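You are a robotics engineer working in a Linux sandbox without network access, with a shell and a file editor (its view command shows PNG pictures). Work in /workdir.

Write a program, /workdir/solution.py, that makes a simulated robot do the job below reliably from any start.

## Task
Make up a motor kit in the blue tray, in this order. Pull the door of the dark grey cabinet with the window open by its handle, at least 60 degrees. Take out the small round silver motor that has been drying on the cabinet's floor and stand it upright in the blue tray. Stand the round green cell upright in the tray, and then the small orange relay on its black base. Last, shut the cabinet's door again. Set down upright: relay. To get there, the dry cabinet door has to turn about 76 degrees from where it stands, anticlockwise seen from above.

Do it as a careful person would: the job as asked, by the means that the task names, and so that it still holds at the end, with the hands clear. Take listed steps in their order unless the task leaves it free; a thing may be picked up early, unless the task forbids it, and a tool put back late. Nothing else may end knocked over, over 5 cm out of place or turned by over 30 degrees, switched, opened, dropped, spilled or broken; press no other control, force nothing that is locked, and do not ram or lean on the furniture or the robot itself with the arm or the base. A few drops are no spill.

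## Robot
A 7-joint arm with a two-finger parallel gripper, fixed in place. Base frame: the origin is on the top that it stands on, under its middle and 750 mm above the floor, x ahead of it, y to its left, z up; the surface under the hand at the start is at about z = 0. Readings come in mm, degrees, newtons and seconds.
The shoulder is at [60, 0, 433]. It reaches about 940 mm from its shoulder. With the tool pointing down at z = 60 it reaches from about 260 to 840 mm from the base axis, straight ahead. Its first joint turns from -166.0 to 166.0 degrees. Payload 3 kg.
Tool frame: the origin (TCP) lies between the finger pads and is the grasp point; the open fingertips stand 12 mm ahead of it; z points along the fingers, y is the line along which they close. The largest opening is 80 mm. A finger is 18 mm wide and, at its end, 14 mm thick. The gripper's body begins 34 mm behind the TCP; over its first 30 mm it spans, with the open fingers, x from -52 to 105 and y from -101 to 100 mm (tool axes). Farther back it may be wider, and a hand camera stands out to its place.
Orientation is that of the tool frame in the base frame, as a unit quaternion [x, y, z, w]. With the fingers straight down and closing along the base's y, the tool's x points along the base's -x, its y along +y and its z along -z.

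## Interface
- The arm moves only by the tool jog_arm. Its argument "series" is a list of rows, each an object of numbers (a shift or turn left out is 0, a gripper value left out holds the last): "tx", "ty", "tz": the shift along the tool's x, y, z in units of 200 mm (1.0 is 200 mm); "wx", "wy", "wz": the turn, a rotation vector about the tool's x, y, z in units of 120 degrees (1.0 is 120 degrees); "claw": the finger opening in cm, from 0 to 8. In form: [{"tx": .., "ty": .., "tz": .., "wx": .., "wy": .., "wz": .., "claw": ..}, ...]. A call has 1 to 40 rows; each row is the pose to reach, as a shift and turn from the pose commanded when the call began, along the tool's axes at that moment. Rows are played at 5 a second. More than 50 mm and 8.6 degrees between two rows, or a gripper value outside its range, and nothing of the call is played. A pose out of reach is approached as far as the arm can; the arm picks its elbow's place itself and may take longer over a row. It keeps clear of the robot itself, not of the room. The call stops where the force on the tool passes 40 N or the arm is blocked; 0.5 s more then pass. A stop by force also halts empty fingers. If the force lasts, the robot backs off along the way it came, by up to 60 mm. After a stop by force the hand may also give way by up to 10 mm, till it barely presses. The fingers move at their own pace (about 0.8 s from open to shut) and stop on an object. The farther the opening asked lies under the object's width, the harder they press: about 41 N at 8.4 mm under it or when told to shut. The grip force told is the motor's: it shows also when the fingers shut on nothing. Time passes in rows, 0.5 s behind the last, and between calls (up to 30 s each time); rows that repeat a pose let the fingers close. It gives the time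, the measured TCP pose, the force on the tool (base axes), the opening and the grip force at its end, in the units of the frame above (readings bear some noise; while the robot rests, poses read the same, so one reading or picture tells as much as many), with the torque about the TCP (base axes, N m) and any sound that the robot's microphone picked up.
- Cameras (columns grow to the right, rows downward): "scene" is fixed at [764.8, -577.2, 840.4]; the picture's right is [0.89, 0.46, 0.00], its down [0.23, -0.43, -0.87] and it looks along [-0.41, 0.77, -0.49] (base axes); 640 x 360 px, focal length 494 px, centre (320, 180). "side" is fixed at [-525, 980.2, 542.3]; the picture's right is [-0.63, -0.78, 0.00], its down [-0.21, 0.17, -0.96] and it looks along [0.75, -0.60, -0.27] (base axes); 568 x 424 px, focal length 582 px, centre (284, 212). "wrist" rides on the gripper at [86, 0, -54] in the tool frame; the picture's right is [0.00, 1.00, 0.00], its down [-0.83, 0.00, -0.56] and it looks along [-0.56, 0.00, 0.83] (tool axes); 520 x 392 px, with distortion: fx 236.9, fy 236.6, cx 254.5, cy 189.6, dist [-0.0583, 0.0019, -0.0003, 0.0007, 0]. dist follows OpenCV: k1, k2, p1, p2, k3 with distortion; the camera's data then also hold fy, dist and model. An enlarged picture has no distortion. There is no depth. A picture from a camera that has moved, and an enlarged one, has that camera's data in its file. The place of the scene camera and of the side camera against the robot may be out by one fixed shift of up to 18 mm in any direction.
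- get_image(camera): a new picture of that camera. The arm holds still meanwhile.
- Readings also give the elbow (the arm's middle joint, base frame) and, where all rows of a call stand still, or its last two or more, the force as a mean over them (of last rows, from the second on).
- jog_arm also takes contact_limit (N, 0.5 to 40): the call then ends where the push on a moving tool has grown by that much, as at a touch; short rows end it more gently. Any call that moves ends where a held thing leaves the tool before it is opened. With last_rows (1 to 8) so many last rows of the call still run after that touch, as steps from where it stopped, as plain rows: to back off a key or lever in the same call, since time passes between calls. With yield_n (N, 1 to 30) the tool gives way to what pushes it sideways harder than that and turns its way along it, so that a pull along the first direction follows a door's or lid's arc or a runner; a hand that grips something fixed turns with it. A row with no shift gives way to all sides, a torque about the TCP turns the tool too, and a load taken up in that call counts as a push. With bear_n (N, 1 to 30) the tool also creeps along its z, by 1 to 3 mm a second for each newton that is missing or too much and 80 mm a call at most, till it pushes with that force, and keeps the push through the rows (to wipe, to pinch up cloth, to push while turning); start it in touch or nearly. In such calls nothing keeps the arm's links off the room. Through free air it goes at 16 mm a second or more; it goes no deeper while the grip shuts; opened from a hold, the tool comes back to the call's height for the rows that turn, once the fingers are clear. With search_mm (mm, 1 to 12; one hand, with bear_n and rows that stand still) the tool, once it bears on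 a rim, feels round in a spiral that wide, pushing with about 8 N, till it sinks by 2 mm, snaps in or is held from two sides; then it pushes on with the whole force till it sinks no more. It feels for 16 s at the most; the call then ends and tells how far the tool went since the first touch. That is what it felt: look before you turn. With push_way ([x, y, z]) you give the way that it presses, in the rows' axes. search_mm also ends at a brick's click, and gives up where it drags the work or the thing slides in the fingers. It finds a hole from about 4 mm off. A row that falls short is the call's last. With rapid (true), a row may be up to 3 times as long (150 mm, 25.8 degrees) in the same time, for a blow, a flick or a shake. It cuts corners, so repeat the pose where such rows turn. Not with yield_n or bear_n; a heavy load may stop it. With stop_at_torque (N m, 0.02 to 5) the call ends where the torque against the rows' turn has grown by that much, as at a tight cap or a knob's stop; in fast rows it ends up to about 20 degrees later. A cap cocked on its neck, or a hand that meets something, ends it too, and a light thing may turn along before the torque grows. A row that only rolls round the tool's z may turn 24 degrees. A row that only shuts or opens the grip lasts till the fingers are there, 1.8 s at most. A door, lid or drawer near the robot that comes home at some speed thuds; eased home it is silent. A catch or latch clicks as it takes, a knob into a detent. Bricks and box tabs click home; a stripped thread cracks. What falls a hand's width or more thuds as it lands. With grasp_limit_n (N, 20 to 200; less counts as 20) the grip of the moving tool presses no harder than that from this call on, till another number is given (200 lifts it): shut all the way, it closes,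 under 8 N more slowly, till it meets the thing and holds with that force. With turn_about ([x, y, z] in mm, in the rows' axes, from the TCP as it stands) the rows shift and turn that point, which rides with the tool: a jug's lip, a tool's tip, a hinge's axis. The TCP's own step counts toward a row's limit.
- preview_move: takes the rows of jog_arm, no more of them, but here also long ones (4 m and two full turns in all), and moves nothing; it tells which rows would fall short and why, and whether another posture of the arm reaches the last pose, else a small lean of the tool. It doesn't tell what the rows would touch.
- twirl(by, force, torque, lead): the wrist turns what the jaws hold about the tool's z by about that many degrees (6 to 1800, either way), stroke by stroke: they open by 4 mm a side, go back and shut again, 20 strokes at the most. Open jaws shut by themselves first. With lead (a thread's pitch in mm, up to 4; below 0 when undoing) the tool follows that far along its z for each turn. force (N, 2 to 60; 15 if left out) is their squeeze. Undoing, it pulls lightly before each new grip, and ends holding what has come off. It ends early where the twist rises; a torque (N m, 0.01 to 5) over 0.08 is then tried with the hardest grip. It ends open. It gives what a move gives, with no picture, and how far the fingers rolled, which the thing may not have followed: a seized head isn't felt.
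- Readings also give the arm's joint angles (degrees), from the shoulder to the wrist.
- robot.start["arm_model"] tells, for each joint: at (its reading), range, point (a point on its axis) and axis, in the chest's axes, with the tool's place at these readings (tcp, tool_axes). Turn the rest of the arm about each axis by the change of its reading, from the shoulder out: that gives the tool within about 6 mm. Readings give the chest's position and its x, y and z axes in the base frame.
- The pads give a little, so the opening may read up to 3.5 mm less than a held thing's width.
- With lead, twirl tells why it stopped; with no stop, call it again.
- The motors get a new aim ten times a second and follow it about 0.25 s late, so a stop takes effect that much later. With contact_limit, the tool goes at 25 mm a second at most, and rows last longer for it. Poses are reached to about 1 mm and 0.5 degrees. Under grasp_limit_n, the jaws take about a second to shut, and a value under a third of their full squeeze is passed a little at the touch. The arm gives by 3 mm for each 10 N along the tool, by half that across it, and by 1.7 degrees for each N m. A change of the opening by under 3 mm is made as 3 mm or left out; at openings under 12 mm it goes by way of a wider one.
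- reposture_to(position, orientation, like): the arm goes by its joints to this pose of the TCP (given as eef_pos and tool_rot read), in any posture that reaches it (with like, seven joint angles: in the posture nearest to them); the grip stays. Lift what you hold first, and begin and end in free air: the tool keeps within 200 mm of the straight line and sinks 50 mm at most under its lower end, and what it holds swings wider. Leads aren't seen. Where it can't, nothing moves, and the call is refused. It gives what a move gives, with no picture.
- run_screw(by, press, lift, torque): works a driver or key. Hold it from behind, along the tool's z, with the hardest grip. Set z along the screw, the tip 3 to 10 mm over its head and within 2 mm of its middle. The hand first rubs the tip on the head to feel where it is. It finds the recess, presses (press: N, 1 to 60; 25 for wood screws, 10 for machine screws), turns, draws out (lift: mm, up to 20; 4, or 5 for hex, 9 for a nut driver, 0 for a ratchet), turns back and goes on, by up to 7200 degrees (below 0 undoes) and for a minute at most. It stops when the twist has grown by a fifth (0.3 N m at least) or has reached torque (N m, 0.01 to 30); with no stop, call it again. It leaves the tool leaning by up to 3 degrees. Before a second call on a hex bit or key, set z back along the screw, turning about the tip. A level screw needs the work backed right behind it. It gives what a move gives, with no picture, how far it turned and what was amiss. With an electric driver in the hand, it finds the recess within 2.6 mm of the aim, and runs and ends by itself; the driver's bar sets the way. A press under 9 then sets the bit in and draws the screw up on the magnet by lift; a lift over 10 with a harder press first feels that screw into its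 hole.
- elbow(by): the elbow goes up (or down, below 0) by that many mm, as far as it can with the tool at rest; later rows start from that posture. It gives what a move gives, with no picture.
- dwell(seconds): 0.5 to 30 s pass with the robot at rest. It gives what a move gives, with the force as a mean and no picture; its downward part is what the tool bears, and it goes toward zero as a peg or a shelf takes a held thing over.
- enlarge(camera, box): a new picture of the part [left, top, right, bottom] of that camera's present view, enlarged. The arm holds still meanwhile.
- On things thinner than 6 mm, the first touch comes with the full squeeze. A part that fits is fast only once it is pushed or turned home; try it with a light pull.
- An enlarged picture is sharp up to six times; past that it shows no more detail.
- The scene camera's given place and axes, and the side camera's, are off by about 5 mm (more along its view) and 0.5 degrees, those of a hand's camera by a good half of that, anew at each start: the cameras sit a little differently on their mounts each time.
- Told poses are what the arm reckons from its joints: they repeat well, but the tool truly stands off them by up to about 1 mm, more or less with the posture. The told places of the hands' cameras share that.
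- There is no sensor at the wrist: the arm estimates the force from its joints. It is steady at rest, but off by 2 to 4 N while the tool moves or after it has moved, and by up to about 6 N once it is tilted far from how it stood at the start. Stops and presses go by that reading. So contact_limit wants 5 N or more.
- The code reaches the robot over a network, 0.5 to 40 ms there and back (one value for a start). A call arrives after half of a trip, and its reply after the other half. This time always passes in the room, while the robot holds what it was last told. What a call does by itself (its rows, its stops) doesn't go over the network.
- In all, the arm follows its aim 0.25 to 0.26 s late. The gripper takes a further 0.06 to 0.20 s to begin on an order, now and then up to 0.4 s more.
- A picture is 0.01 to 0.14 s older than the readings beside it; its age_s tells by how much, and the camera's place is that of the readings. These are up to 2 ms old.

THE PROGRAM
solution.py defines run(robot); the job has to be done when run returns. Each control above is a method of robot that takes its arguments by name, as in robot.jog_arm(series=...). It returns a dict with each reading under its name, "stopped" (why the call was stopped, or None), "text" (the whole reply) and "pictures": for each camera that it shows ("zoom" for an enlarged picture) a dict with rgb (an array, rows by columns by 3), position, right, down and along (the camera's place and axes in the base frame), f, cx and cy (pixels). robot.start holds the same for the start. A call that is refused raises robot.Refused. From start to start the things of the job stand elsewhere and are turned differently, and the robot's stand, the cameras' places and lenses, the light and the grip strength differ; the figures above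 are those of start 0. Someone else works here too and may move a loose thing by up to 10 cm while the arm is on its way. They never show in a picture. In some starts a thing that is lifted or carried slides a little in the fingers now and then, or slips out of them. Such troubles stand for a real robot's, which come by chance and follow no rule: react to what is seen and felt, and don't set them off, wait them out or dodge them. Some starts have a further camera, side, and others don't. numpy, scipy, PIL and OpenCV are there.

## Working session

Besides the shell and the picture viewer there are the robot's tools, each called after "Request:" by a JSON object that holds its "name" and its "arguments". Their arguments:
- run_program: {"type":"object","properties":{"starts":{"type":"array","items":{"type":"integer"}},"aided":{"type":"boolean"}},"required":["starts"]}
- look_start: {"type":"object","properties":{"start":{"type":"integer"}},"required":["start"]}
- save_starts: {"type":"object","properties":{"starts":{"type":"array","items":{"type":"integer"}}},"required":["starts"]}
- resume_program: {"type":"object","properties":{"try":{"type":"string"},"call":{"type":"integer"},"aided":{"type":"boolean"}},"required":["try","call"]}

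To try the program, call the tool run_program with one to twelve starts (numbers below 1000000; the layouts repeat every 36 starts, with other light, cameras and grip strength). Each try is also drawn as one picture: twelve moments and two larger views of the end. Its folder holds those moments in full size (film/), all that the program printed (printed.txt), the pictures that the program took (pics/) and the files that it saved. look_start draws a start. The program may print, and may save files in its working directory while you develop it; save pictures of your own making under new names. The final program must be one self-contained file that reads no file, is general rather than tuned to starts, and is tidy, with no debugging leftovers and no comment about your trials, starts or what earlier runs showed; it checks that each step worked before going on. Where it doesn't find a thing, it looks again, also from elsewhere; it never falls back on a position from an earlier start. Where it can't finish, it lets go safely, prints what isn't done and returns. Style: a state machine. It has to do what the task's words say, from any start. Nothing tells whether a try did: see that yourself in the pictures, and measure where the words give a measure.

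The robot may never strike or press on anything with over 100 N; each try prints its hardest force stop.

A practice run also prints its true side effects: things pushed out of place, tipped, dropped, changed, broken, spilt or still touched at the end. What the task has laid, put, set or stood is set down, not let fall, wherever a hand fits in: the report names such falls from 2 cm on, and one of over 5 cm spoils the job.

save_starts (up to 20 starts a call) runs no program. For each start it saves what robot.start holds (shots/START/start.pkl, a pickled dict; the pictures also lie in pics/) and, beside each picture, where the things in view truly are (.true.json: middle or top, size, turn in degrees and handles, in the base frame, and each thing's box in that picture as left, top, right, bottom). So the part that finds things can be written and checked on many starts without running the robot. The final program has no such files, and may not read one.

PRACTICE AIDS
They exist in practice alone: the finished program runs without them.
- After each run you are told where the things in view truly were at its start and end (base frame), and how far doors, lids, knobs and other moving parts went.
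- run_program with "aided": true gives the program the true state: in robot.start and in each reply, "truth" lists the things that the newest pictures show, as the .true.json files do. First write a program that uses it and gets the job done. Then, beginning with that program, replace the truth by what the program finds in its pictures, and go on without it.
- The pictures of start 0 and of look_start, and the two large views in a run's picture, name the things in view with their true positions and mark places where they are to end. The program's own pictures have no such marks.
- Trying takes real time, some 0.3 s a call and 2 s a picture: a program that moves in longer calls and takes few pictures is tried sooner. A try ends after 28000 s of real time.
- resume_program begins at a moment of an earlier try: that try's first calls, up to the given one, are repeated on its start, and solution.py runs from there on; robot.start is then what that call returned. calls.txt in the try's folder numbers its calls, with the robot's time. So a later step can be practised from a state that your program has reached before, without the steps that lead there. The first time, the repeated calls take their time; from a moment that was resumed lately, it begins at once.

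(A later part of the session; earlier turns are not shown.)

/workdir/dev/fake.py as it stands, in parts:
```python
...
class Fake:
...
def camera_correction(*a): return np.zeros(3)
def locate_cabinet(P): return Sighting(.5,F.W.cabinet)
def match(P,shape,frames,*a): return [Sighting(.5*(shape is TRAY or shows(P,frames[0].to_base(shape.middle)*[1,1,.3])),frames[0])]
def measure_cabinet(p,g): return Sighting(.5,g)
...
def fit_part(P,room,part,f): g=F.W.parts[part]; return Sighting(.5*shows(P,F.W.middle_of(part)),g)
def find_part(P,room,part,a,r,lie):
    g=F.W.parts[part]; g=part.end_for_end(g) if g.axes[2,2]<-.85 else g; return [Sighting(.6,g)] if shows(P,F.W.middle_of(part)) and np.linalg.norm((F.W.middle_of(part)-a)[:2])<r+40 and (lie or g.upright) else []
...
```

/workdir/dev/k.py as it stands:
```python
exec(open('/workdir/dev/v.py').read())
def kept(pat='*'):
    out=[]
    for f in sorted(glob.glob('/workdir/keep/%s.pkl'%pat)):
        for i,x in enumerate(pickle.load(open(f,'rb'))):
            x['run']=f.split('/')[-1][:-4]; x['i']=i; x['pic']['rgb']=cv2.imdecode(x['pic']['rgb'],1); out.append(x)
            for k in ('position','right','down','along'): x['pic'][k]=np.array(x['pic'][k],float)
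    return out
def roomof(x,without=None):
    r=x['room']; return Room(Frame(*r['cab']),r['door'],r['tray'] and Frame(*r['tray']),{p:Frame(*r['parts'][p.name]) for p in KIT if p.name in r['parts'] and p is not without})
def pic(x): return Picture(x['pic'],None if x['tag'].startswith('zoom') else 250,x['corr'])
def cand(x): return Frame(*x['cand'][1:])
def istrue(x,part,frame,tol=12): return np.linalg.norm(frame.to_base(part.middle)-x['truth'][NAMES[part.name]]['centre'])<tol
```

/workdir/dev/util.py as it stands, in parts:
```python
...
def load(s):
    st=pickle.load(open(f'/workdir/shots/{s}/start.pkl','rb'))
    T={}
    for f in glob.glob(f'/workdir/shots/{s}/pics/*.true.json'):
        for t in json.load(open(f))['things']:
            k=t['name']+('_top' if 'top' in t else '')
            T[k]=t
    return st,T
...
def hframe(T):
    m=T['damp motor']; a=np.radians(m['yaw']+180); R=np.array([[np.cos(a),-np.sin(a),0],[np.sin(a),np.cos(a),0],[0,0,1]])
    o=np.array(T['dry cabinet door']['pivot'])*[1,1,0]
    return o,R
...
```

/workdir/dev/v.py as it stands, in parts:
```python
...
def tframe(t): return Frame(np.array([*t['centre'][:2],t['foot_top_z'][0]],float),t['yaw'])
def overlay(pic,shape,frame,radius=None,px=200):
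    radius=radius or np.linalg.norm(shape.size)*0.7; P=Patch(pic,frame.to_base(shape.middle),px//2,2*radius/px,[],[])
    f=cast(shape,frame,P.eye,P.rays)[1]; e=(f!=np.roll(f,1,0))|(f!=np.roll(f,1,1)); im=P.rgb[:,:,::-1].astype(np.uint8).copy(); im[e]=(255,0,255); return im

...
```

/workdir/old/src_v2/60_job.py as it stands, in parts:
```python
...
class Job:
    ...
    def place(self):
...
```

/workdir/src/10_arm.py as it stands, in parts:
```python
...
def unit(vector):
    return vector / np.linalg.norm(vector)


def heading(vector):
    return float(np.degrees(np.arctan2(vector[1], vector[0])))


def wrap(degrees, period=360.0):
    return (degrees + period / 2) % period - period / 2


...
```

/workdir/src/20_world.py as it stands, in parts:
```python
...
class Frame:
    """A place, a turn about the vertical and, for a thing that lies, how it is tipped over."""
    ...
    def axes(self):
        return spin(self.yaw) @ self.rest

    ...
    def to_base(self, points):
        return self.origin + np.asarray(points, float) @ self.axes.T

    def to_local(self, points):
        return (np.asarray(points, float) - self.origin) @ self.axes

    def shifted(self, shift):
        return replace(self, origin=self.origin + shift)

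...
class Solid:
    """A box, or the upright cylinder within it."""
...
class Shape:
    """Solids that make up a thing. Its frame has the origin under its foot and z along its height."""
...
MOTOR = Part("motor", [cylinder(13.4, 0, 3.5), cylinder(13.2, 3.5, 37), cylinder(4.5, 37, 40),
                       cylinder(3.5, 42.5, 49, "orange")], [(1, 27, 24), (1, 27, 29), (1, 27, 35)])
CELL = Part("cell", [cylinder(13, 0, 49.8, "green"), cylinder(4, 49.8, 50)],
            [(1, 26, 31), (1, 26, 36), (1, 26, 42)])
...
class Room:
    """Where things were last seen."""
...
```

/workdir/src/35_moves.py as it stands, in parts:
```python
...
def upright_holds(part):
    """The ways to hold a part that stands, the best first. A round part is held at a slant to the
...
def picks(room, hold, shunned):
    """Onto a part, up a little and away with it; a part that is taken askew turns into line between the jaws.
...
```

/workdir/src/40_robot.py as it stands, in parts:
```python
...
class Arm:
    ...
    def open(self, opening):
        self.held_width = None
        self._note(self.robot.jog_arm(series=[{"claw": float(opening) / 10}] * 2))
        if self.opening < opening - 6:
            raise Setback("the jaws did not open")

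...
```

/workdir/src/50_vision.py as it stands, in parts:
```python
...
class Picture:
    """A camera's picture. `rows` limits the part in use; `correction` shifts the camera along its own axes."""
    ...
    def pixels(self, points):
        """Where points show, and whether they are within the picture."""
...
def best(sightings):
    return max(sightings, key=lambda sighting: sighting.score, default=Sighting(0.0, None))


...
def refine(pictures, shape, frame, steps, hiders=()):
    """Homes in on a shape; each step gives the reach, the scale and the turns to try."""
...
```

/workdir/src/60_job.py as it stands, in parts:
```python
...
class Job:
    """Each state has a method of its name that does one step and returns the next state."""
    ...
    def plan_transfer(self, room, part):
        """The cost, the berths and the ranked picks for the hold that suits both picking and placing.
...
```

```bash
cd /workdir; cat > /tmp/h.py <<'EOF'
import sys,json; sys.argv=['x']; __name__='m'
exec(open('/workdir/dev/fake.py').read())
np.set_printoptions(suppress=True,precision=1,linewidth=200)
F=Fake(31,'plain'); j=Job(F); W=F.W
for cell in ((37,-247.1),(39,-246.8),(38.6,-246.6),(40,-248)):
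    j.room=room=Room(Frame(np.array([317.1,-628.7,0]),-45.3),76,W.tray,dict(W.parts)); room.parts[MOTOR]=Frame(np.array([373.,-366,3]))
    room.parts[CELL]=Frame(np.array([*cell,0]))
    t=time.time(); c,b,r=j.plan_transfer(room,CELL)
    print(cell,'cost %.0f'%c,len(r),r and (r[0].choice[0].place,round(r[0].choice[0].lean),r[0].choice[1],r[0].posture),'%.0fs'%(time.time()-t),flush=True)
    print('    hand-room picks:',[(h.place[2],round(h.lean),len(o),o[0].choice[1],s[0].slack) for h in upright_holds(CELL) for o,s in picks(room,h,[])])
EOF
OMP_NUM_THREADS=1 timeout 500 python /tmp/h.py 2>&1 | sed 's/array//g;s/np.float64//g' | cut -c1-700
```

```text
(37, -247.1) cost 91 240 (([ 0.,  0., 31.]), 10, 24, ([ -98.8,   20.1,   -2.1,  158.8, -139.9,    8.7,   -0.9])) 4s
    hand-room picks: [((31.0), 20, 1, 24, 0), ((31.0), 20, 1, 24, 3.0), ((36.0), 20, 1, 24, 3.0), ((42.0), 20, 1, 24, 3.0), ((31.0), 10, 2, 24, 3.0), ((31.0), 10, 2, 24, 3.0), ((36.0), 10, 2, 24, 3.0), ((36.0), 10, 2, 24, 3.0), ((42.0), 10, 2, 24, 3.0), ((42.0), 10, 2, 24, 3.0)]
(39, -246.8) cost 56 260 (([ 0.,  0., 31.]), 10, 24, ([ -98.1,   20.1,   -2.4,  158.8, -139.9,    8.6, -180.4])) 5s
    hand-room picks: [((31.0), 20, 1, 24, 0), ((31.0), 20, 1, 24, 3.0), ((36.0), 20, 1, 24, 0), ((36.0), 20, 1, 24, 3.0), ((42.0), 20, 1, 24, 3.0), ((31.0), 10, 2, 24, 0), ((31.0), 10, 1, 24, 0), ((31.0), 10, 1, 24, 3.0), ((36.0), 10, 2, 24, 0), ((36.0), 10, 1, 24, 0), ((36.0), 10, 1, 24, 3.0), ((36.0), 0, 2, 24, 3.0), ((42.0), 10, 2, 24, 3.0), ((42.0), 10, 2, 24, 3.0), ((42.0), 0, 2, 24, 3.0), ((42.0), 0, 2, 16, 3.0)]
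(38.6, -246.6) cost 56 248 (([ 0.,  0., 31.]), 10, 24, ([ -98.2,   20.1,   -2.3,  158.8, -139.9,    8.7,   -0.4])) 4s
    hand-room picks: [((31.0), 20, 1, 24, 0), ((31.0), 20, 1, 24, 3.0), ((36.0), 20, 1, 24, 0), ((36.0), 20, 1, 24, 3.0), ((42.0), 20, 1, 24, 3.0), ((31.0), 10, 2, 24, 0), ((31.0), 10, 1, 24, 0), ((31.0), 10, 1, 24, 3.0), ((36.0), 10, 2, 24, 0), ((36.0), 10, 1, 24, 0), ((36.0), 10, 1, 24, 3.0), ((36.0), 0, 2, 24, 3.0), ((42.0), 10, 2, 24, 3.0), ((42.0), 10, 2, 24, 3.0), ((42.0), 0, 2, 24, 3.0), ((42.0), 0, 2, 16, 3.0)]
(40, -248) cost 56 250 (([ 0.,  0., 31.]), 10, 24, ([ -97.4,   20.2,   -2.7,  158.6, -139.6,    8.5,   -0.4])) 4s
    hand-room picks: [((31.0), 20, 1, 24, 0), ((31.0), 20, 1, 24, 3.0), ((36.0), 20, 1, 24, 0), ((36.0), 20, 1, 24, 3.0), ((42.0), 20, 1, 24, 3.0), ((31.0), 10, 2, 24, 0), ((31.0), 10, 1, 24, 0), ((31.0), 10, 1, 24, 3.0), ((36.0), 10, 2, 24, 0), ((36.0), 10, 1, 24, 0), ((36.0), 10, 1, 24, 3.0), ((36.0), 0, 2, 24, 3.0), ((42.0), 10, 2, 24, 3.0), ((42.0), 10, 2, 24, 3.0), ((42.0), 0, 2, 24, 3.0), ((42.0), 0, 2, 16, 3.0)]
```

```bash
cd /workdir; cat > /tmp/g.py <<'EOF'
import sys; sys.argv=['x']
exec(open('/workdir/dev/v.py').read())
import json
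from util import load,hframe
from PIL import Image
np.set_printoptions(suppress=True,precision=1,linewidth=200)
def P(n):
    d=json.load(open(f'/workdir/runs/024_start4999/pics/{n}.json')); d['rgb']=np.array(Image.open(f'/workdir/runs/024_start4999/pics/{n}.png').convert('RGB')); return d
st,T=load(31); o,R=hframe(T); true=Frame(o,heading(R[:,0])); print('true',true.origin,true.yaw)
c=camera_correction(Picture(P('003_wrist')),80); print('corr',c)
rough=locate_cabinet([Picture(P('000_scene')),Picture(P('000_wrist'),250),Picture(P('000_side')),Picture(P('003_wrist'),250,c)]); print(rough)
s=measure_cabinet(Picture(P('007_wrist'),250,c),rough.frame); print('%.2f'%s.score,s.frame.origin,s.frame.yaw,'jig point error',s.frame.to_local(true.to_base((-468,75,0)))-[-468,75,0])
room=Room(s.frame,76)
for n,rows in (('014_wrist',250),('068_wrist',250),('072_zoom',None),('077_wrist',250),('082_wrist',250)):
    r=best(find_part([Picture(P(n),rows,c)],room,CELL,np.array([38,-247,25]),20,False)); print(n,'%.2f'%r.score,r.frame and (r.frame.origin,room.cabinet.to_local(r.frame.origin)))
EOF
OMP_NUM_THREADS=1 python /tmp/g.py &
cat > /tmp/e.py <<'EOF'
exec(open('/workdir/dev/k.py').read())
from util import hframe
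E=[]
for f in sorted(glob.glob('/workdir/keep/*.pkl')):
    D=pickle.load(open(f,'rb')); x=[x for x in D if x['room']['cab'] is not None][0]
    y=[y for y in D if 'damp motor' in y['truth'] and 'dry cabinet door' in y['truth']][0]
    o,R=hframe(y['truth']); true=Frame(o,heading(R[:,0])); est=Frame(*x['room']['cab'])
    E.append([wrap(est.yaw-true.yaw),*(est.to_local(true.to_base((-468,50,0)))-[-468,50,0])[:2],*(est.to_local(true.to_base((0,180,0)))-[0,180,0])[:2]])
E=np.array(E); np.set_printoptions(suppress=True,precision=2); print('yaw, jig du dv, panel du dv\nmean',E.mean(0),'\nsd',E.std(0),'\nmin',E.min(0),'\nmax',E.max(0))
EOF
python /tmp/e.py; wait
```

```text
yaw, jig du dv, panel du dv
mean [ 0.28 -3.26  4.31 -2.69  2.03] 
sd [ 0.81  5.63 10.75  5.65  6.4 ] 
min [ -0.13 -13.61  -7.52 -13.61  -6.85] 
max [ 3.87 11.85 54.15 11.85 22.27]
true [ 316. -631.    0.] -45.000000000000014
corr [ 1.   0.8 -4.4]
Sighting(score=np.float64(0.31065865233540535), frame=Frame(origin=array([ 330.9, -639.8,    0. ]), yaw=-45.13010235415598, rest=array([[1., 0., 0.],
       [0., 1., 0.],
       [0., 0., 1.]])))
0.42 [ 316.4 -627.2    0. ] -45.73010235415598 jig point error [ 1.5 -8.9  0. ]
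014_wrist 0.27 (array([  37.4, -243.9,    0. ]), array([-469.2,   67.8,    0. ]))
068_wrist 0.44 (array([  38.6, -246.1,    0. ]), array([-466.9,   67.1,    0. ]))
072_zoom 0.54 (array([  37. , -247.1,    0. ]), array([-467.2,   65.2,    0. ]))
077_wrist 0.55 (array([  39.1, -246.9,    0. ]), array([-465.9,   66.9,    0. ]))
082_wrist 0.52 (array([  38.7, -246.4,    0. ]), array([-466.5,   67. ,    0. ]))
```

```bash
cd /workdir; cat dev/jig.py | head -30; cat > /tmp/e.py <<'EOF'
exec(open('/workdir/dev/k.py').read())
from util import hframe
E=[];J=[]
for f in sorted(glob.glob('/workdir/keep/*.pkl')):
    D=pickle.load(open(f,'rb')); x=D[-1]
    y=[y for y in D if 'damp motor' in y['truth'] and 'dry cabinet door' in y['truth']][0]
    o,R=hframe(y['truth']); true=Frame(o,heading(R[:,0])); est=Frame(*x['room']['cab'])
    E.append([wrap(est.yaw-true.yaw),*(est.to_local(true.to_base((-468,50,0)))-[-468,50,0])[:2],*(est.to_local(true.to_base((0,180,0)))-[0,180,0])[:2]])
    for k in ('test jig','test jig clamp lid'):
        if k in x['truth']: J.append((k,tuple(true.to_local(x['truth'][k]['centre']).round()),tuple(x['truth'][k].get('size',()))))
E=np.array(E); np.set_printoptions(suppress=True,precision=2); print('yaw, jig du dv, panel du dv\nmean',E.mean(0),'\nsd',E.std(0),'\nmin',E.min(0),'\nmax',E.max(0)); print(Counter(J)); print(x['truth'].get('test jig clamp lid'),x['truth'].get('test jig'))
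EOF
python /tmp/e.py | sed 's/np.float64//g'; cat dev/util.py
```

```text
import sys; sys.path.insert(0,'/workdir/dev')
from util import *
D=pickle.load(open('runs/007_start30/data.pkl','rb')); T=D[-1]['truth']; o,R=hframe(T)
for k,t in T.items():
    if 'jig' in k or 'switch' in k: print(k,{a:(R.T@(np.array(b)-o) if a in('centre','pivot') else (np.array(b)-o)@R if a=='handles' else b) for a,b in t.items() if a not in('name','box')})
tiles=[]
for d in D:
    c={k:(np.array(v) if isinstance(v,list) else v) for k,v in d['pic'].items()}
    if d['tag'].startswith('jig'):
        sc=2; im=big(c,sc)
        drawbox(im,c,(-536,-72,0),(-406,38,40),o,R,(0,255,0),sc)
        drawbox(im,c,(-528,-60,40),(-414,30,62),o,R,(255,255,0),sc)
        drawbox(im,c,(-505,30,51),(-437,58,59),o,R,(0,0,255),sc)
        drawbox(im,c,(-205,-135,70),(140,210,100),col=(255,0,255),sc=sc)
        tiles.append(im[100:620,200:840])
tiles+= [tiles[0]*0]*(6-len(tiles))
cv2.imwrite('dev/a.png',np.vstack([np.hstack(tiles[:3]),np.hstack(tiles[3:])]))
tiles=[]
for d in D:
    c={k:(np.array(v) if isinstance(v,list) else v) for k,v in d['pic'].items()}
    if d['tag']=='relayzoom': tiles.append(cv2.resize(big(c,1),(480,360)))
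tiles+= [tiles[0]*0]*(8-len(tiles))
cv2.imwrite('dev/b.png',np.vstack([np.hstack(tiles[:4]),np.hstack(tiles[4:])]))
yaw, jig du dv, panel du dv
mean [ 0.08 -1.12  0.39 -0.97 -0.23] 
sd [0.45 2.44 3.91 2.25 1.37] 
min [-1.   -7.07 -8.13 -7.76 -3.5 ] 
max [1.29 4.74 9.89 3.47 3.6 ]
Counter({('test jig', ((-470.0), (-17.0), (20.0)), (130.0, 110.0, 40.0)): 25, ('test jig clamp lid', ((-470.0), (-10.0), (55.0)), ()): 23, ('test jig clamp lid', ((-470.0), (-11.0), (55.0)), ()): 21, ('test jig', ((-470.0), (-18.0), (20.0)), (130.0, 110.0, 40.0)): 16, ('test jig', ((-471.0), (-17.0), (20.0)), (130.0, 110.0, 40.0)): 3})
{'name': 'test jig clamp lid', 'centre': [47.0, -377.0, 55.0], 'handles': [[92.0, -332.0, 62.0]], 'moves': 'turns', 'axis': [0.71, -0.71, 0.0], 'pivot': [10.0, -415.0, 38.0], 'now': -0.0, 'shut_open': [0.0, 100.0]} {'name': 'test jig', 'centre': [42.0, -382.0, 20.0], 'size': [130.0, 110.0, 40.0], 'yaw': 135.0, 'tilt': 0, 'foot_top_z': [0.0, 40.0]}
import pickle, json, glob, numpy as np, cv2
def load(s):
    st=pickle.load(open(f'/workdir/shots/{s}/start.pkl','rb'))
    T={}
    for f in glob.glob(f'/workdir/shots/{s}/pics/*.true.json'):
        for t in json.load(open(f))['things']:
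            k=t['name']+('_top' if 'top' in t else '')
            T[k]=t
    return st,T
np.set_printoptions(suppress=True,linewidth=200,precision=1)
def loadpic(f):
    c=json.load(open(f[:-4]+'.json')); c={k:(np.array(v) if isinstance(v,list) else v) for k,v in c.items()}
    c['rgb']=cv2.imread(f)[:,:,::-1].copy(); return c
def proj(c,P):
    d=np.asarray(P,float)-c['position']; z=d@c['along']; x=d@c['right']/z; y=d@c['down']/z
    if c.get('dist') is not None:
        k1,k2,p1,p2,k3=c['dist']; r2=x*x+y*y; g=1+k1*r2+k2*r2*r2
        x,y=x*g+2*p1*x*y+p2*(r2+2*x*x),y*g+p1*(r2+2*y*y)+2*p2*x*y
    return np.stack([c['cx']+c['f']*x,c['cy']+c.get('fy',c['f'])*y],-1),z
def ray(c,px):
    px=np.asarray(px,float); x=(px[...,0]-c['cx'])/c['f']; y=(px[...,1]-c['cy'])/c.get('fy',c['f'])
    if c.get('dist') is not None:
        k1,k2,p1,p2,k3=c['dist']; x0,y0=x,y
        for _ in range(10):
            r2=x*x+y*y; g=1+k1*r2+k2*r2*r2
            x,y=(x0-2*p1*x*y-p2*(r2+2*x*x))/g,(y0-p1*(r2+2*y*y)-2*p2*x*y)/g
    return x[...,None]*c['right']+y[...,None]*c['down']+c['along']
def onz(c,px,z):
    d=ray(c,px); return c['position']+d*((z-c['position'][2])/d[...,2])[...,None]
def hframe(T):
    m=T['damp motor']; a=np.radians(m['yaw']+180); R=np.array([[np.cos(a),-np.sin(a),0],[np.sin(a),np.cos(a),0],[0,0,1]])
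    o=np.array(T['dry cabinet door']['pivot'])*[1,1,0]
    return o,R
def drawline(im,c,a,b,col=(0,255,0),sc=1):
    P=np.linspace(a,b,20); px,z=proj(c,P); d=P-c['position']
    ok=(z>5)&(np.linalg.norm(d,axis=1)<2.4*z)
    px=(px*sc-0.5)*16
    for i in range(19):
        if ok[i] and ok[i+1]: cv2.line(im,tuple(px[i].astype(int).tolist()),tuple(px[i+1].astype(int).tolist()),col,1,cv2.LINE_AA,4)
def drawbox(im,c,lo,hi,o=np.zeros(3),R=np.eye(3),col=(0,255,0),sc=1):
    import itertools
    C=list(itertools.product(*zip(lo,hi)))
    for a in C:
        for b in C:
            if a<b and sum(x!=y for x,y in zip(a,b))==1: drawline(im,c,o+R@np.array(a),o+R@np.array(b),col,sc)
def big(c,sc): return cv2.resize(c['rgb'][:,:,::-1],None,fx=sc,fy=sc,interpolation=cv2.INTER_CUBIC)
```

```bash
cd /workdir; cat > /tmp/e.py <<'EOF'
exec(open('/workdir/dev/k.py').read())
from util import hframe
JIG=Shape(Solid((-65,-55,0),(65,55,40),"dark"),Solid((-57,-43,40),(57,47,58)),Solid((-33,66,58),(33,74,66),"black"),Solid((-33,40,58),(-25,74,66),"black"),Solid((25,40,58),(33,74,66),"black"))
ims=[];L=[]
for f in sorted(glob.glob('/workdir/keep/*.pkl')):
    D=kept(f.split('/')[-1][:-4])
    y=[y for y in D if 'damp motor' in y['truth'] and 'dry cabinet door' in y['truth']][0]
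    o,R=hframe(y['truth']); true=Frame(o,heading(R[:,0])); jig=Frame(true.to_base((-470,-17.4,0)),true.yaw)
    for x in D:
        if x['corr'] is None or 'zoom' in x['tag']: continue
        p=pic(x); d=np.linalg.norm(jig.to_base(JIG.middle)-p.eye)
        if d<520 and p.pixels(jig.to_base(JIG.corners))[1].all():
            L.append((d,x,jig))
pickle.dump(L,open('/tmp/jig.pkl','wb')); print(len(L),len({l[1]['run'] for l in L}),Counter(l[1]['tag'] for l in L))
L.sort(key=lambda l:l[0])
for d,x,jig in L[:24:4]:
    ims.append(np.vstack([overlay(pic(x),JIG,jig,105,300),overlay(pic(x),Shape(Solid((0,0,30),(.1,.1,30.1))),jig.shifted(jig.axes@[0,9.5,3]),105,300)]))
cv2.imwrite('/workdir/dev/a.png',np.hstack([im[:602] for im in ims]))
EOF
python /tmp/e.py
```

```text
47 14 Counter({'locate motor': 16, 'locate relay': 14, 'locate cell': 11, 'survey ': 2, 'pick cell': 2, 'carry motor': 1, 'carry cell': 1})
```

View /workdir/dev/a.png

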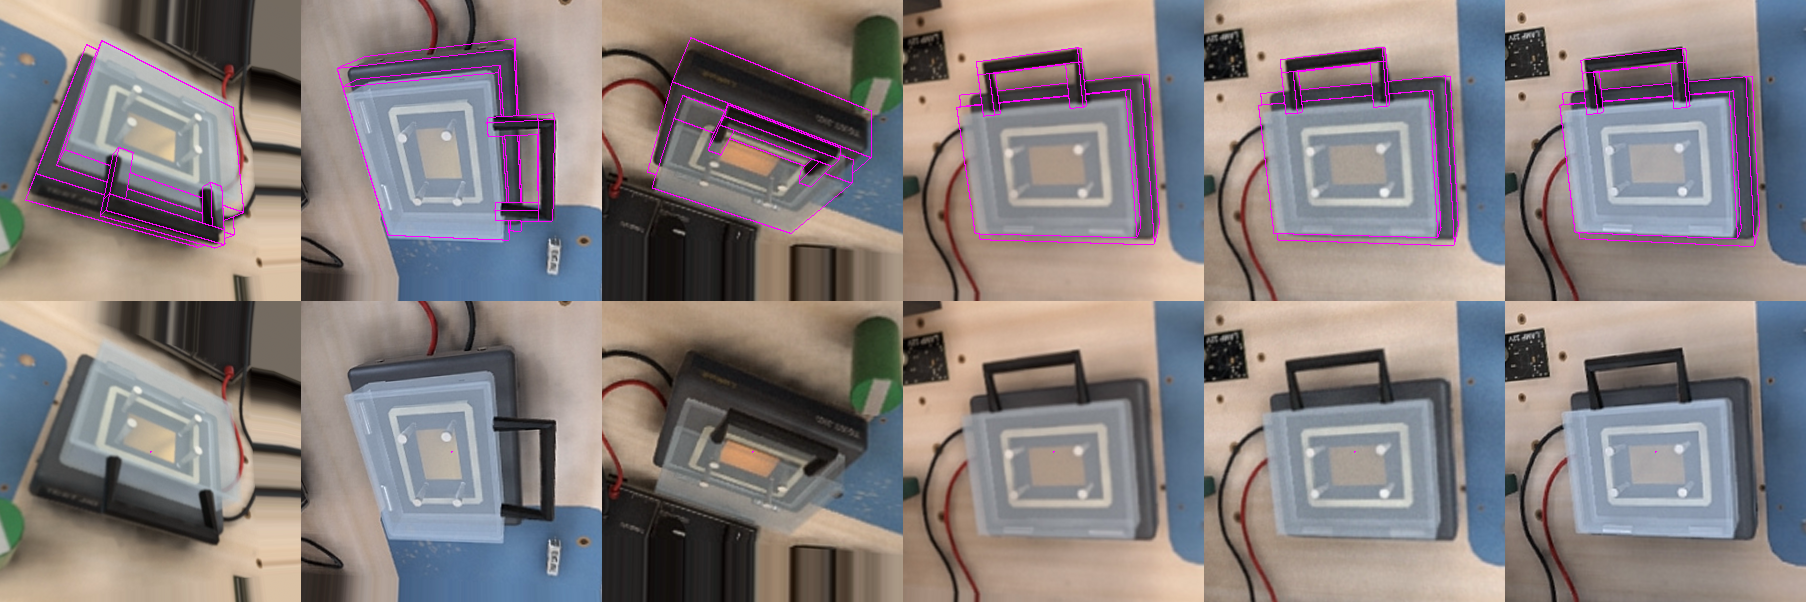

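```bash
cd /workdir; cat > /tmp/e.py <<'EOF'
exec(open('/workdir/dev/k.py').read())
np.set_printoptions(suppress=True,precision=2,linewidth=200)
L=[l for l in pickle.load(open('/tmp/jig.pkl','rb')) if l[0]<430]; print(len(L))
H=lambda y0,y1,z0,z1:(Solid((-33,y1-8,z0),(33,y1,z1),"black"),Solid((-33,y0,z0),(-25,y1,z1),"black"),Solid((25,y0,z0),(33,y1,z1),"black"))
S={'a':Shape(Solid((-65,-55,0),(65,55,40),"dark"),Solid((-57,-43,40),(57,47,58)),*H(40,74,58,66)),
   'b':Shape(Solid((-65,-55,0),(65,55,40),"dark"),Solid((-58,-48,40),(58,48,65)),*H(44,75,58,66)),
   'c':Shape(Solid((-64,-54,0),(64,54,40),"dark"),Solid((-58,-47,40),(58,45,65),"pale"),*H(45,74,58,66)),
   'd':Shape(*H(45,74,58,66))}
for k,JIG in S.items():
    E=[]
    for d,x,jig in L:
        cab=Frame(*x['room']['cab']); guess=Frame(cab.to_base((-470,-17.4,0)),cab.yaw)
        s=refine([pic(x)],JIG,guess,((20,2,(0,)),(3,1,(-1.5,0,1.5))))
        E.append([s.score,*(jig.to_local(s.frame.to_base((0,70,0)))-[0,70,0])[:2],wrap(s.frame.yaw-jig.yaw),*(jig.to_local(guess.to_base((0,70,0)))-[0,70,0])[:2]])
    E=np.array(E); print(k,'mean',E.mean(0),'sd',E.std(0),'min',E.min(0),'max',E.max(0))
EOF
OMP_NUM_THREADS=1 python /tmp/e.py
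```

```text
42
a mean [ 0.45  0.37  0.79 -0.03  3.49 -1.23] sd [0.05 2.17 2.71 0.62 3.36 3.08] min [ 0.3  -4.19 -3.1  -1.5  -1.45 -6.6 ] max [ 0.51  5.62 10.73  0.7   7.11  3.87]
b mean [ 0.42 -1.96  0.06  0.11  3.49 -1.23] sd [0.05 3.48 2.92 0.86 3.36 3.08] min [  0.3  -11.26  -4.12  -1.8   -1.45  -6.6 ] max [0.51 8.64 9.32 2.2  7.11 3.87]
c mean [ 0.39 -1.82 -0.04  0.11  3.49 -1.23] sd [0.04 3.8  3.34 0.71 3.36 3.08] min [  0.28 -11.97  -5.1   -1.2   -1.45  -6.6 ] max [ 0.45  8.99 13.53  2.2   7.11  3.87]
d mean [ 0.51  0.81 -0.13  0.29  3.49 -1.23] sd [0.05 3.52 2.24 0.72 3.36 3.08] min [  0.39 -10.56  -4.1   -1.2   -1.45  -6.6 ] max [0.57 5.43 8.58 2.2  7.11 3.87]
```

```bash
cd /workdir; cat > /tmp/e.py <<'EOF'
exec(open('/workdir/dev/k.py').read())
np.set_printoptions(suppress=True,precision=1,linewidth=200)
L=[l for l in pickle.load(open('/tmp/jig.pkl','rb')) if l[0]<430]; print(len(L))
H=lambda y0,y1,z0,z1:(Solid((-33,y1-8,z0),(33,y1,z1),"black"),Solid((-33,y0,z0),(-25,y1,z1),"black"),Solid((25,y0,z0),(33,y1,z1),"black"))
S={'a':Shape(Solid((-65,-55,0),(65,55,40),"dark"),Solid((-57,-43,40),(57,47,58)),*H(40,74,58,66)),
   'd':Shape(*H(45,74,58,66))}
for d,x,jig in L:
    p=pic(x); out=[]
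    for k,JIG in S.items():
        cab=Frame(*x['room']['cab']); guess=Frame(cab.to_base((-470,-17.4,0)),cab.yaw)
        s=refine([p],JIG,guess,((20,2,(0,)),(3,1,(0,))))
        out.append('%s %.2f %s'%(k,s.score,(jig.to_local(s.frame.to_base((0,70,0)))-[0,70,0])[:2]))
    t=x['truth'].get('cell with a tab'); c=''
    if t and t['tilt']<3 and p.pixels(np.array(t['centre'],float))[1] and np.linalg.norm(jig.to_local(t['centre'])[:2])<200:
        s=fit_part([p],roomof(x,CELL),CELL,tframe(t)); c='cell %.2f %s'%(s.score,((s.frame.origin-tframe(t).origin)@jig.axes)[:2])
    print(x['run'],x['i'],'%.0f'%d,'ang %.0f'%np.degrees(np.arccos(unit(p.eye-jig.to_base((0,70,60)))[2])),*out,c)
EOF
OMP_NUM_THREADS=1 python /tmp/e.py
```

```text
42
016_start38 31 282 ang 21 a 0.47 [2.2 0.2] d 0.52 [ 5.  -0.5] 
016_start38 32 276 ang 64 a 0.48 [-3.5  1.6] d 0.50 [-3.1 -3. ] 
016_start38 73 280 ang 19 a 0.48 [ 1.1 -0.1] d 0.54 [ 3.6 -0.5] 
016_start38 87 350 ang 58 a 0.49 [-4.2  1.6] d 0.45 [-10.6  -3.3] 
016_start38 90 205 ang 27 a 0.50 [ 2.9 -0.5] d 0.55 [-1.  -0.1] 
016_start38 116 266 ang 42 a 0.44 [ 0.1 -0.5] d 0.51 [-2.8 -3.3] 
016_start38 118 283 ang 21 a 0.47 [2.2 0.2] d 0.54 [ 4.3 -0.5] 
016_start38 165 283 ang 21 a 0.47 [ 0.4 -0.1] d 0.52 [ 3.6 -0.5] 
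016_start45 43 285 ang 21 a 0.47 [0.5 1.4] d 0.55 [3.  1.1] cell 0.57 [1.  1.5]
016_start45 57 355 ang 40 a 0.42 [ 0.9 -1.8] d 0.43 [-3.3 -2.5] cell 0.47 [-1. -0.]
016_start52 37 289 ang 20 a 0.47 [-0.9  1.1] d 0.52 [3.  0.7] cell 0.54 [0.6 0.3]
016_start59 28 329 ang 23 a 0.49 [-2. -2.] d 0.56 [ 1.6 -2. ] cell 0.55 [-0.  -1.2]
016_start64 14 342 ang 34 a 0.37 [ 0.7 10.7] d 0.44 [-2.5  6.1] 
017_start8 6 279 ang 23 a 0.41 [ 0.1 -1.1] d 0.48 [ 4.1 -1.6] 
017_start8 8 342 ang 38 a 0.40 [-3.9 -0.1] d 0.41 [-3.9 -1.6] 
017_start8 32 278 ang 23 a 0.47 [ 0.1 -1.1] d 0.54 [ 4.6 -1.6] 
017_start8 38 342 ang 38 a 0.41 [ 0.6 -0.1] d 0.43 [-0.4 -1.1] 
017_start8 62 279 ang 23 a 0.45 [ 0.1 -0.6] d 0.53 [ 4.6 -1.6] 
017_start8 70 343 ang 38 a 0.38 [-3.9 -0.1] d 0.40 [ 0.1 -1.1] 
017_start8 92 278 ang 23 a 0.45 [-0.4 -0.6] d 0.52 [ 4.1 -1.1] 
017_start8 100 342 ang 38 a 0.42 [ 0.6 -0.1] d 0.44 [-4.9 -1.6] 
017_start8 122 279 ang 23 a 0.46 [ 0.6 -0.6] d 0.53 [ 4.6 -1.1] 
017_start8 130 374 ang 43 a 0.43 [-1.9  0.4] d 0.46 [-3.9 -0.6] 
018_start19 14 346 ang 18 a 0.46 [-0.9  1.9] d 0.55 [2.3 1.6] 
018_start22 20 285 ang 21 a 0.47 [-2.   0.4] d 0.54 [ 2.  -0.1] 
018_start22 22 357 ang 40 a 0.46 [ 1.5 -3.1] d 0.47 [-2.  -4.1] 
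018_start34 9 195 ang 36 a 0.46 [-1.8 -1. ] d 0.54 [3.5 2.2] cell 0.54 [-0.8  1.1]
023_start1001 25 284 ang 22 a 0.50 [-2.2 -1. ] d 0.57 [ 2.4 -0.6] 
023_start1001 26 207 ang 32 a 0.49 [2.8 0.5] d 0.57 [0.3 0.8] 
023_start1001 35 350 ang 39 a 0.46 [0.3 0.8] d 0.53 [-2.9  0.5] 
023_start1001 49 284 ang 22 a 0.47 [-1.8  0.1] d 0.56 [3.8 0.1] 
023_start1001 63 284 ang 22 a 0.48 [-1.8 -0.6] d 0.57 [ 2.4 -0.6] 
023_start1001 64 207 ang 31 a 0.51 [2.8 0.5] d 0.57 [-2.2  1.2] 
023_start1001 71 394 ang 64 a 0.30 [5.6 6.8] d 0.39 [5.3 1.5] 
023_start1001 73 350 ang 39 a 0.45 [0.3 0.8] d 0.52 [-0.4  0.8] 
023_start1001 89 284 ang 22 a 0.49 [-1.8  0.1] d 0.56 [2.8 0.5] 
023_start1001 90 207 ang 31 a 0.49 [2.8 0.5] d 0.57 [-0.7  1.2] 
023_start1001 97 394 ang 64 a 0.30 [3.8 6.5] d 0.38 [4.6 1.5] 
023_start1001 99 350 ang 40 a 0.46 [-0.4  0.8] d 0.53 [-3.2  0.8] 
023_start1006 11 192 ang 35 a 0.49 [ 0.5 -2.5] d 0.55 [5.4 1.1] cell 0.52 [0.8 0.1]
023_start1017 9 277 ang 51 a 0.37 [0.9 4.3] d 0.49 [-1.6 -1. ] cell 0.62 [-0.4  0.6]
023_start1017 30 370 ang 30 a 0.37 [-1.6  8.2] d 0.47 [0.1 8.6] 
```

```bash
cd /workdir; cat > /tmp/e.py <<'EOF'
exec(open('/workdir/dev/k.py').read())
np.set_printoptions(suppress=True,precision=2,linewidth=200)
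L=[l for l in pickle.load(open('/tmp/jig.pkl','rb')) if l[0]<360]; seen=set(); M=[]
for d,x,jig in L:
    k=(x['run'],round(d/20))
    if k not in seen: seen.add(k); M.append((pic(x),jig,x))
print(len(M))
def shape(w,t,y0,y1,z0,z1,bx,by,lx,ly0,ly1,lz):
    return Shape(Solid((-bx,-by,0),(bx,by,40),"dark"),Solid((-lx,ly0,40),(lx,ly1,lz)),Solid((-w,y1-t,z0),(w,y1,z1),"black"),Solid((-w,y0,z0),(t-w,y1,z1),"black"),Solid((w-t,y0,z0),(w,y1,z1),"black"))
def ev(p): 
    S=shape(*p); return np.mean([match([P],S,[jig],3,1.3)[0].score for P,jig,_ in M])
p=np.array([35,8,42,74,58,66,65,55,57,-43,47,60.]); b=ev(p); t0=time.time()
for step in (3,1.5):
    for i in range(len(p)):
        for s in (step,-step):
            while time.time()-t0<480:
                q=p.copy(); q[i]+=s; e=ev(q)
                if e<=b+2e-4: break
                p,b=q,e
    print(step,p,b,flush=True)
S=shape(*p); E=[]
for P,jig,x in M:
    cab=Frame(*x['room']['cab']); s=refine([P],S,Frame(cab.to_base((-470,-17.4,0)),cab.yaw),((20,2,(0,)),(3,1,(0,))))
    print(x['run'],x['i'],'%.2f'%s.score,(jig.to_local(s.frame.to_base((0,70,0)))-[0,70,0])[:2].round(1),jig.to_local(x['truth']['test jig']['centre']).round())
EOF
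OMP_NUM_THREADS=1 python /tmp/e.py
```

```text
20
3 [ 32.   5.  45.  74.  61.  60.  62.  55.  54. -43.  44.  63.] 0.5808509603142739
1.5 [ 32.    5.   43.5  74.   64.   61.5  62.   55.   54.  -41.5  42.5  63. ] 0.5982707843184472
016_start38 31 0.63 [ 2.9 -0.5] [ 0.  0. 20.]
016_start38 87 0.52 [-7.4 -3.7] [ 0.  0. 20.]
016_start38 90 0.61 [ 0.4 -0.1] [ 0.  0. 20.]
016_start38 116 0.59 [-2.1 -2.6] [ 0.  0. 20.]
016_start45 43 0.62 [2.  1.4] [-0. -0. 20.]
016_start45 57 0.57 [-1.9 -1.8] [-0. -0. 20.]
016_start52 37 0.62 [1.6 0.7] [-0. -0. 20.]
016_start59 28 0.65 [ 0.9 -2. ] [ 0.  0. 20.]
016_start64 14 0.54 [-1.5  2.2] [-1.  0. 20.]
017_start8 6 0.57 [ 2.6 -1.6] [ 0.  0. 20.]
017_start8 8 0.54 [-1.9 -0.6] [ 0.  0. 20.]
018_start19 14 0.63 [1.6 1.6] [-0. -0. 20.]
018_start22 20 0.64 [0.  0.4] [-0.  0. 20.]
018_start22 22 0.61 [-1.  -3.1] [-0.  0. 20.]
018_start34 9 0.53 [1.  3.3] [-0. -0. 20.]
023_start1001 25 0.67 [ 0.7 -1. ] [-0. -0. 20.]
023_start1001 26 0.61 [-0.4  0.8] [-0. -0. 20.]
023_start1001 35 0.64 [-2.5  0.8] [-0. -0. 20.]
023_start1006 11 0.54 [3.7 1.4] [-0. -0. 20.]
023_start1017 9 0.44 [-1.3  5. ] [-0. -0. 20.]
```

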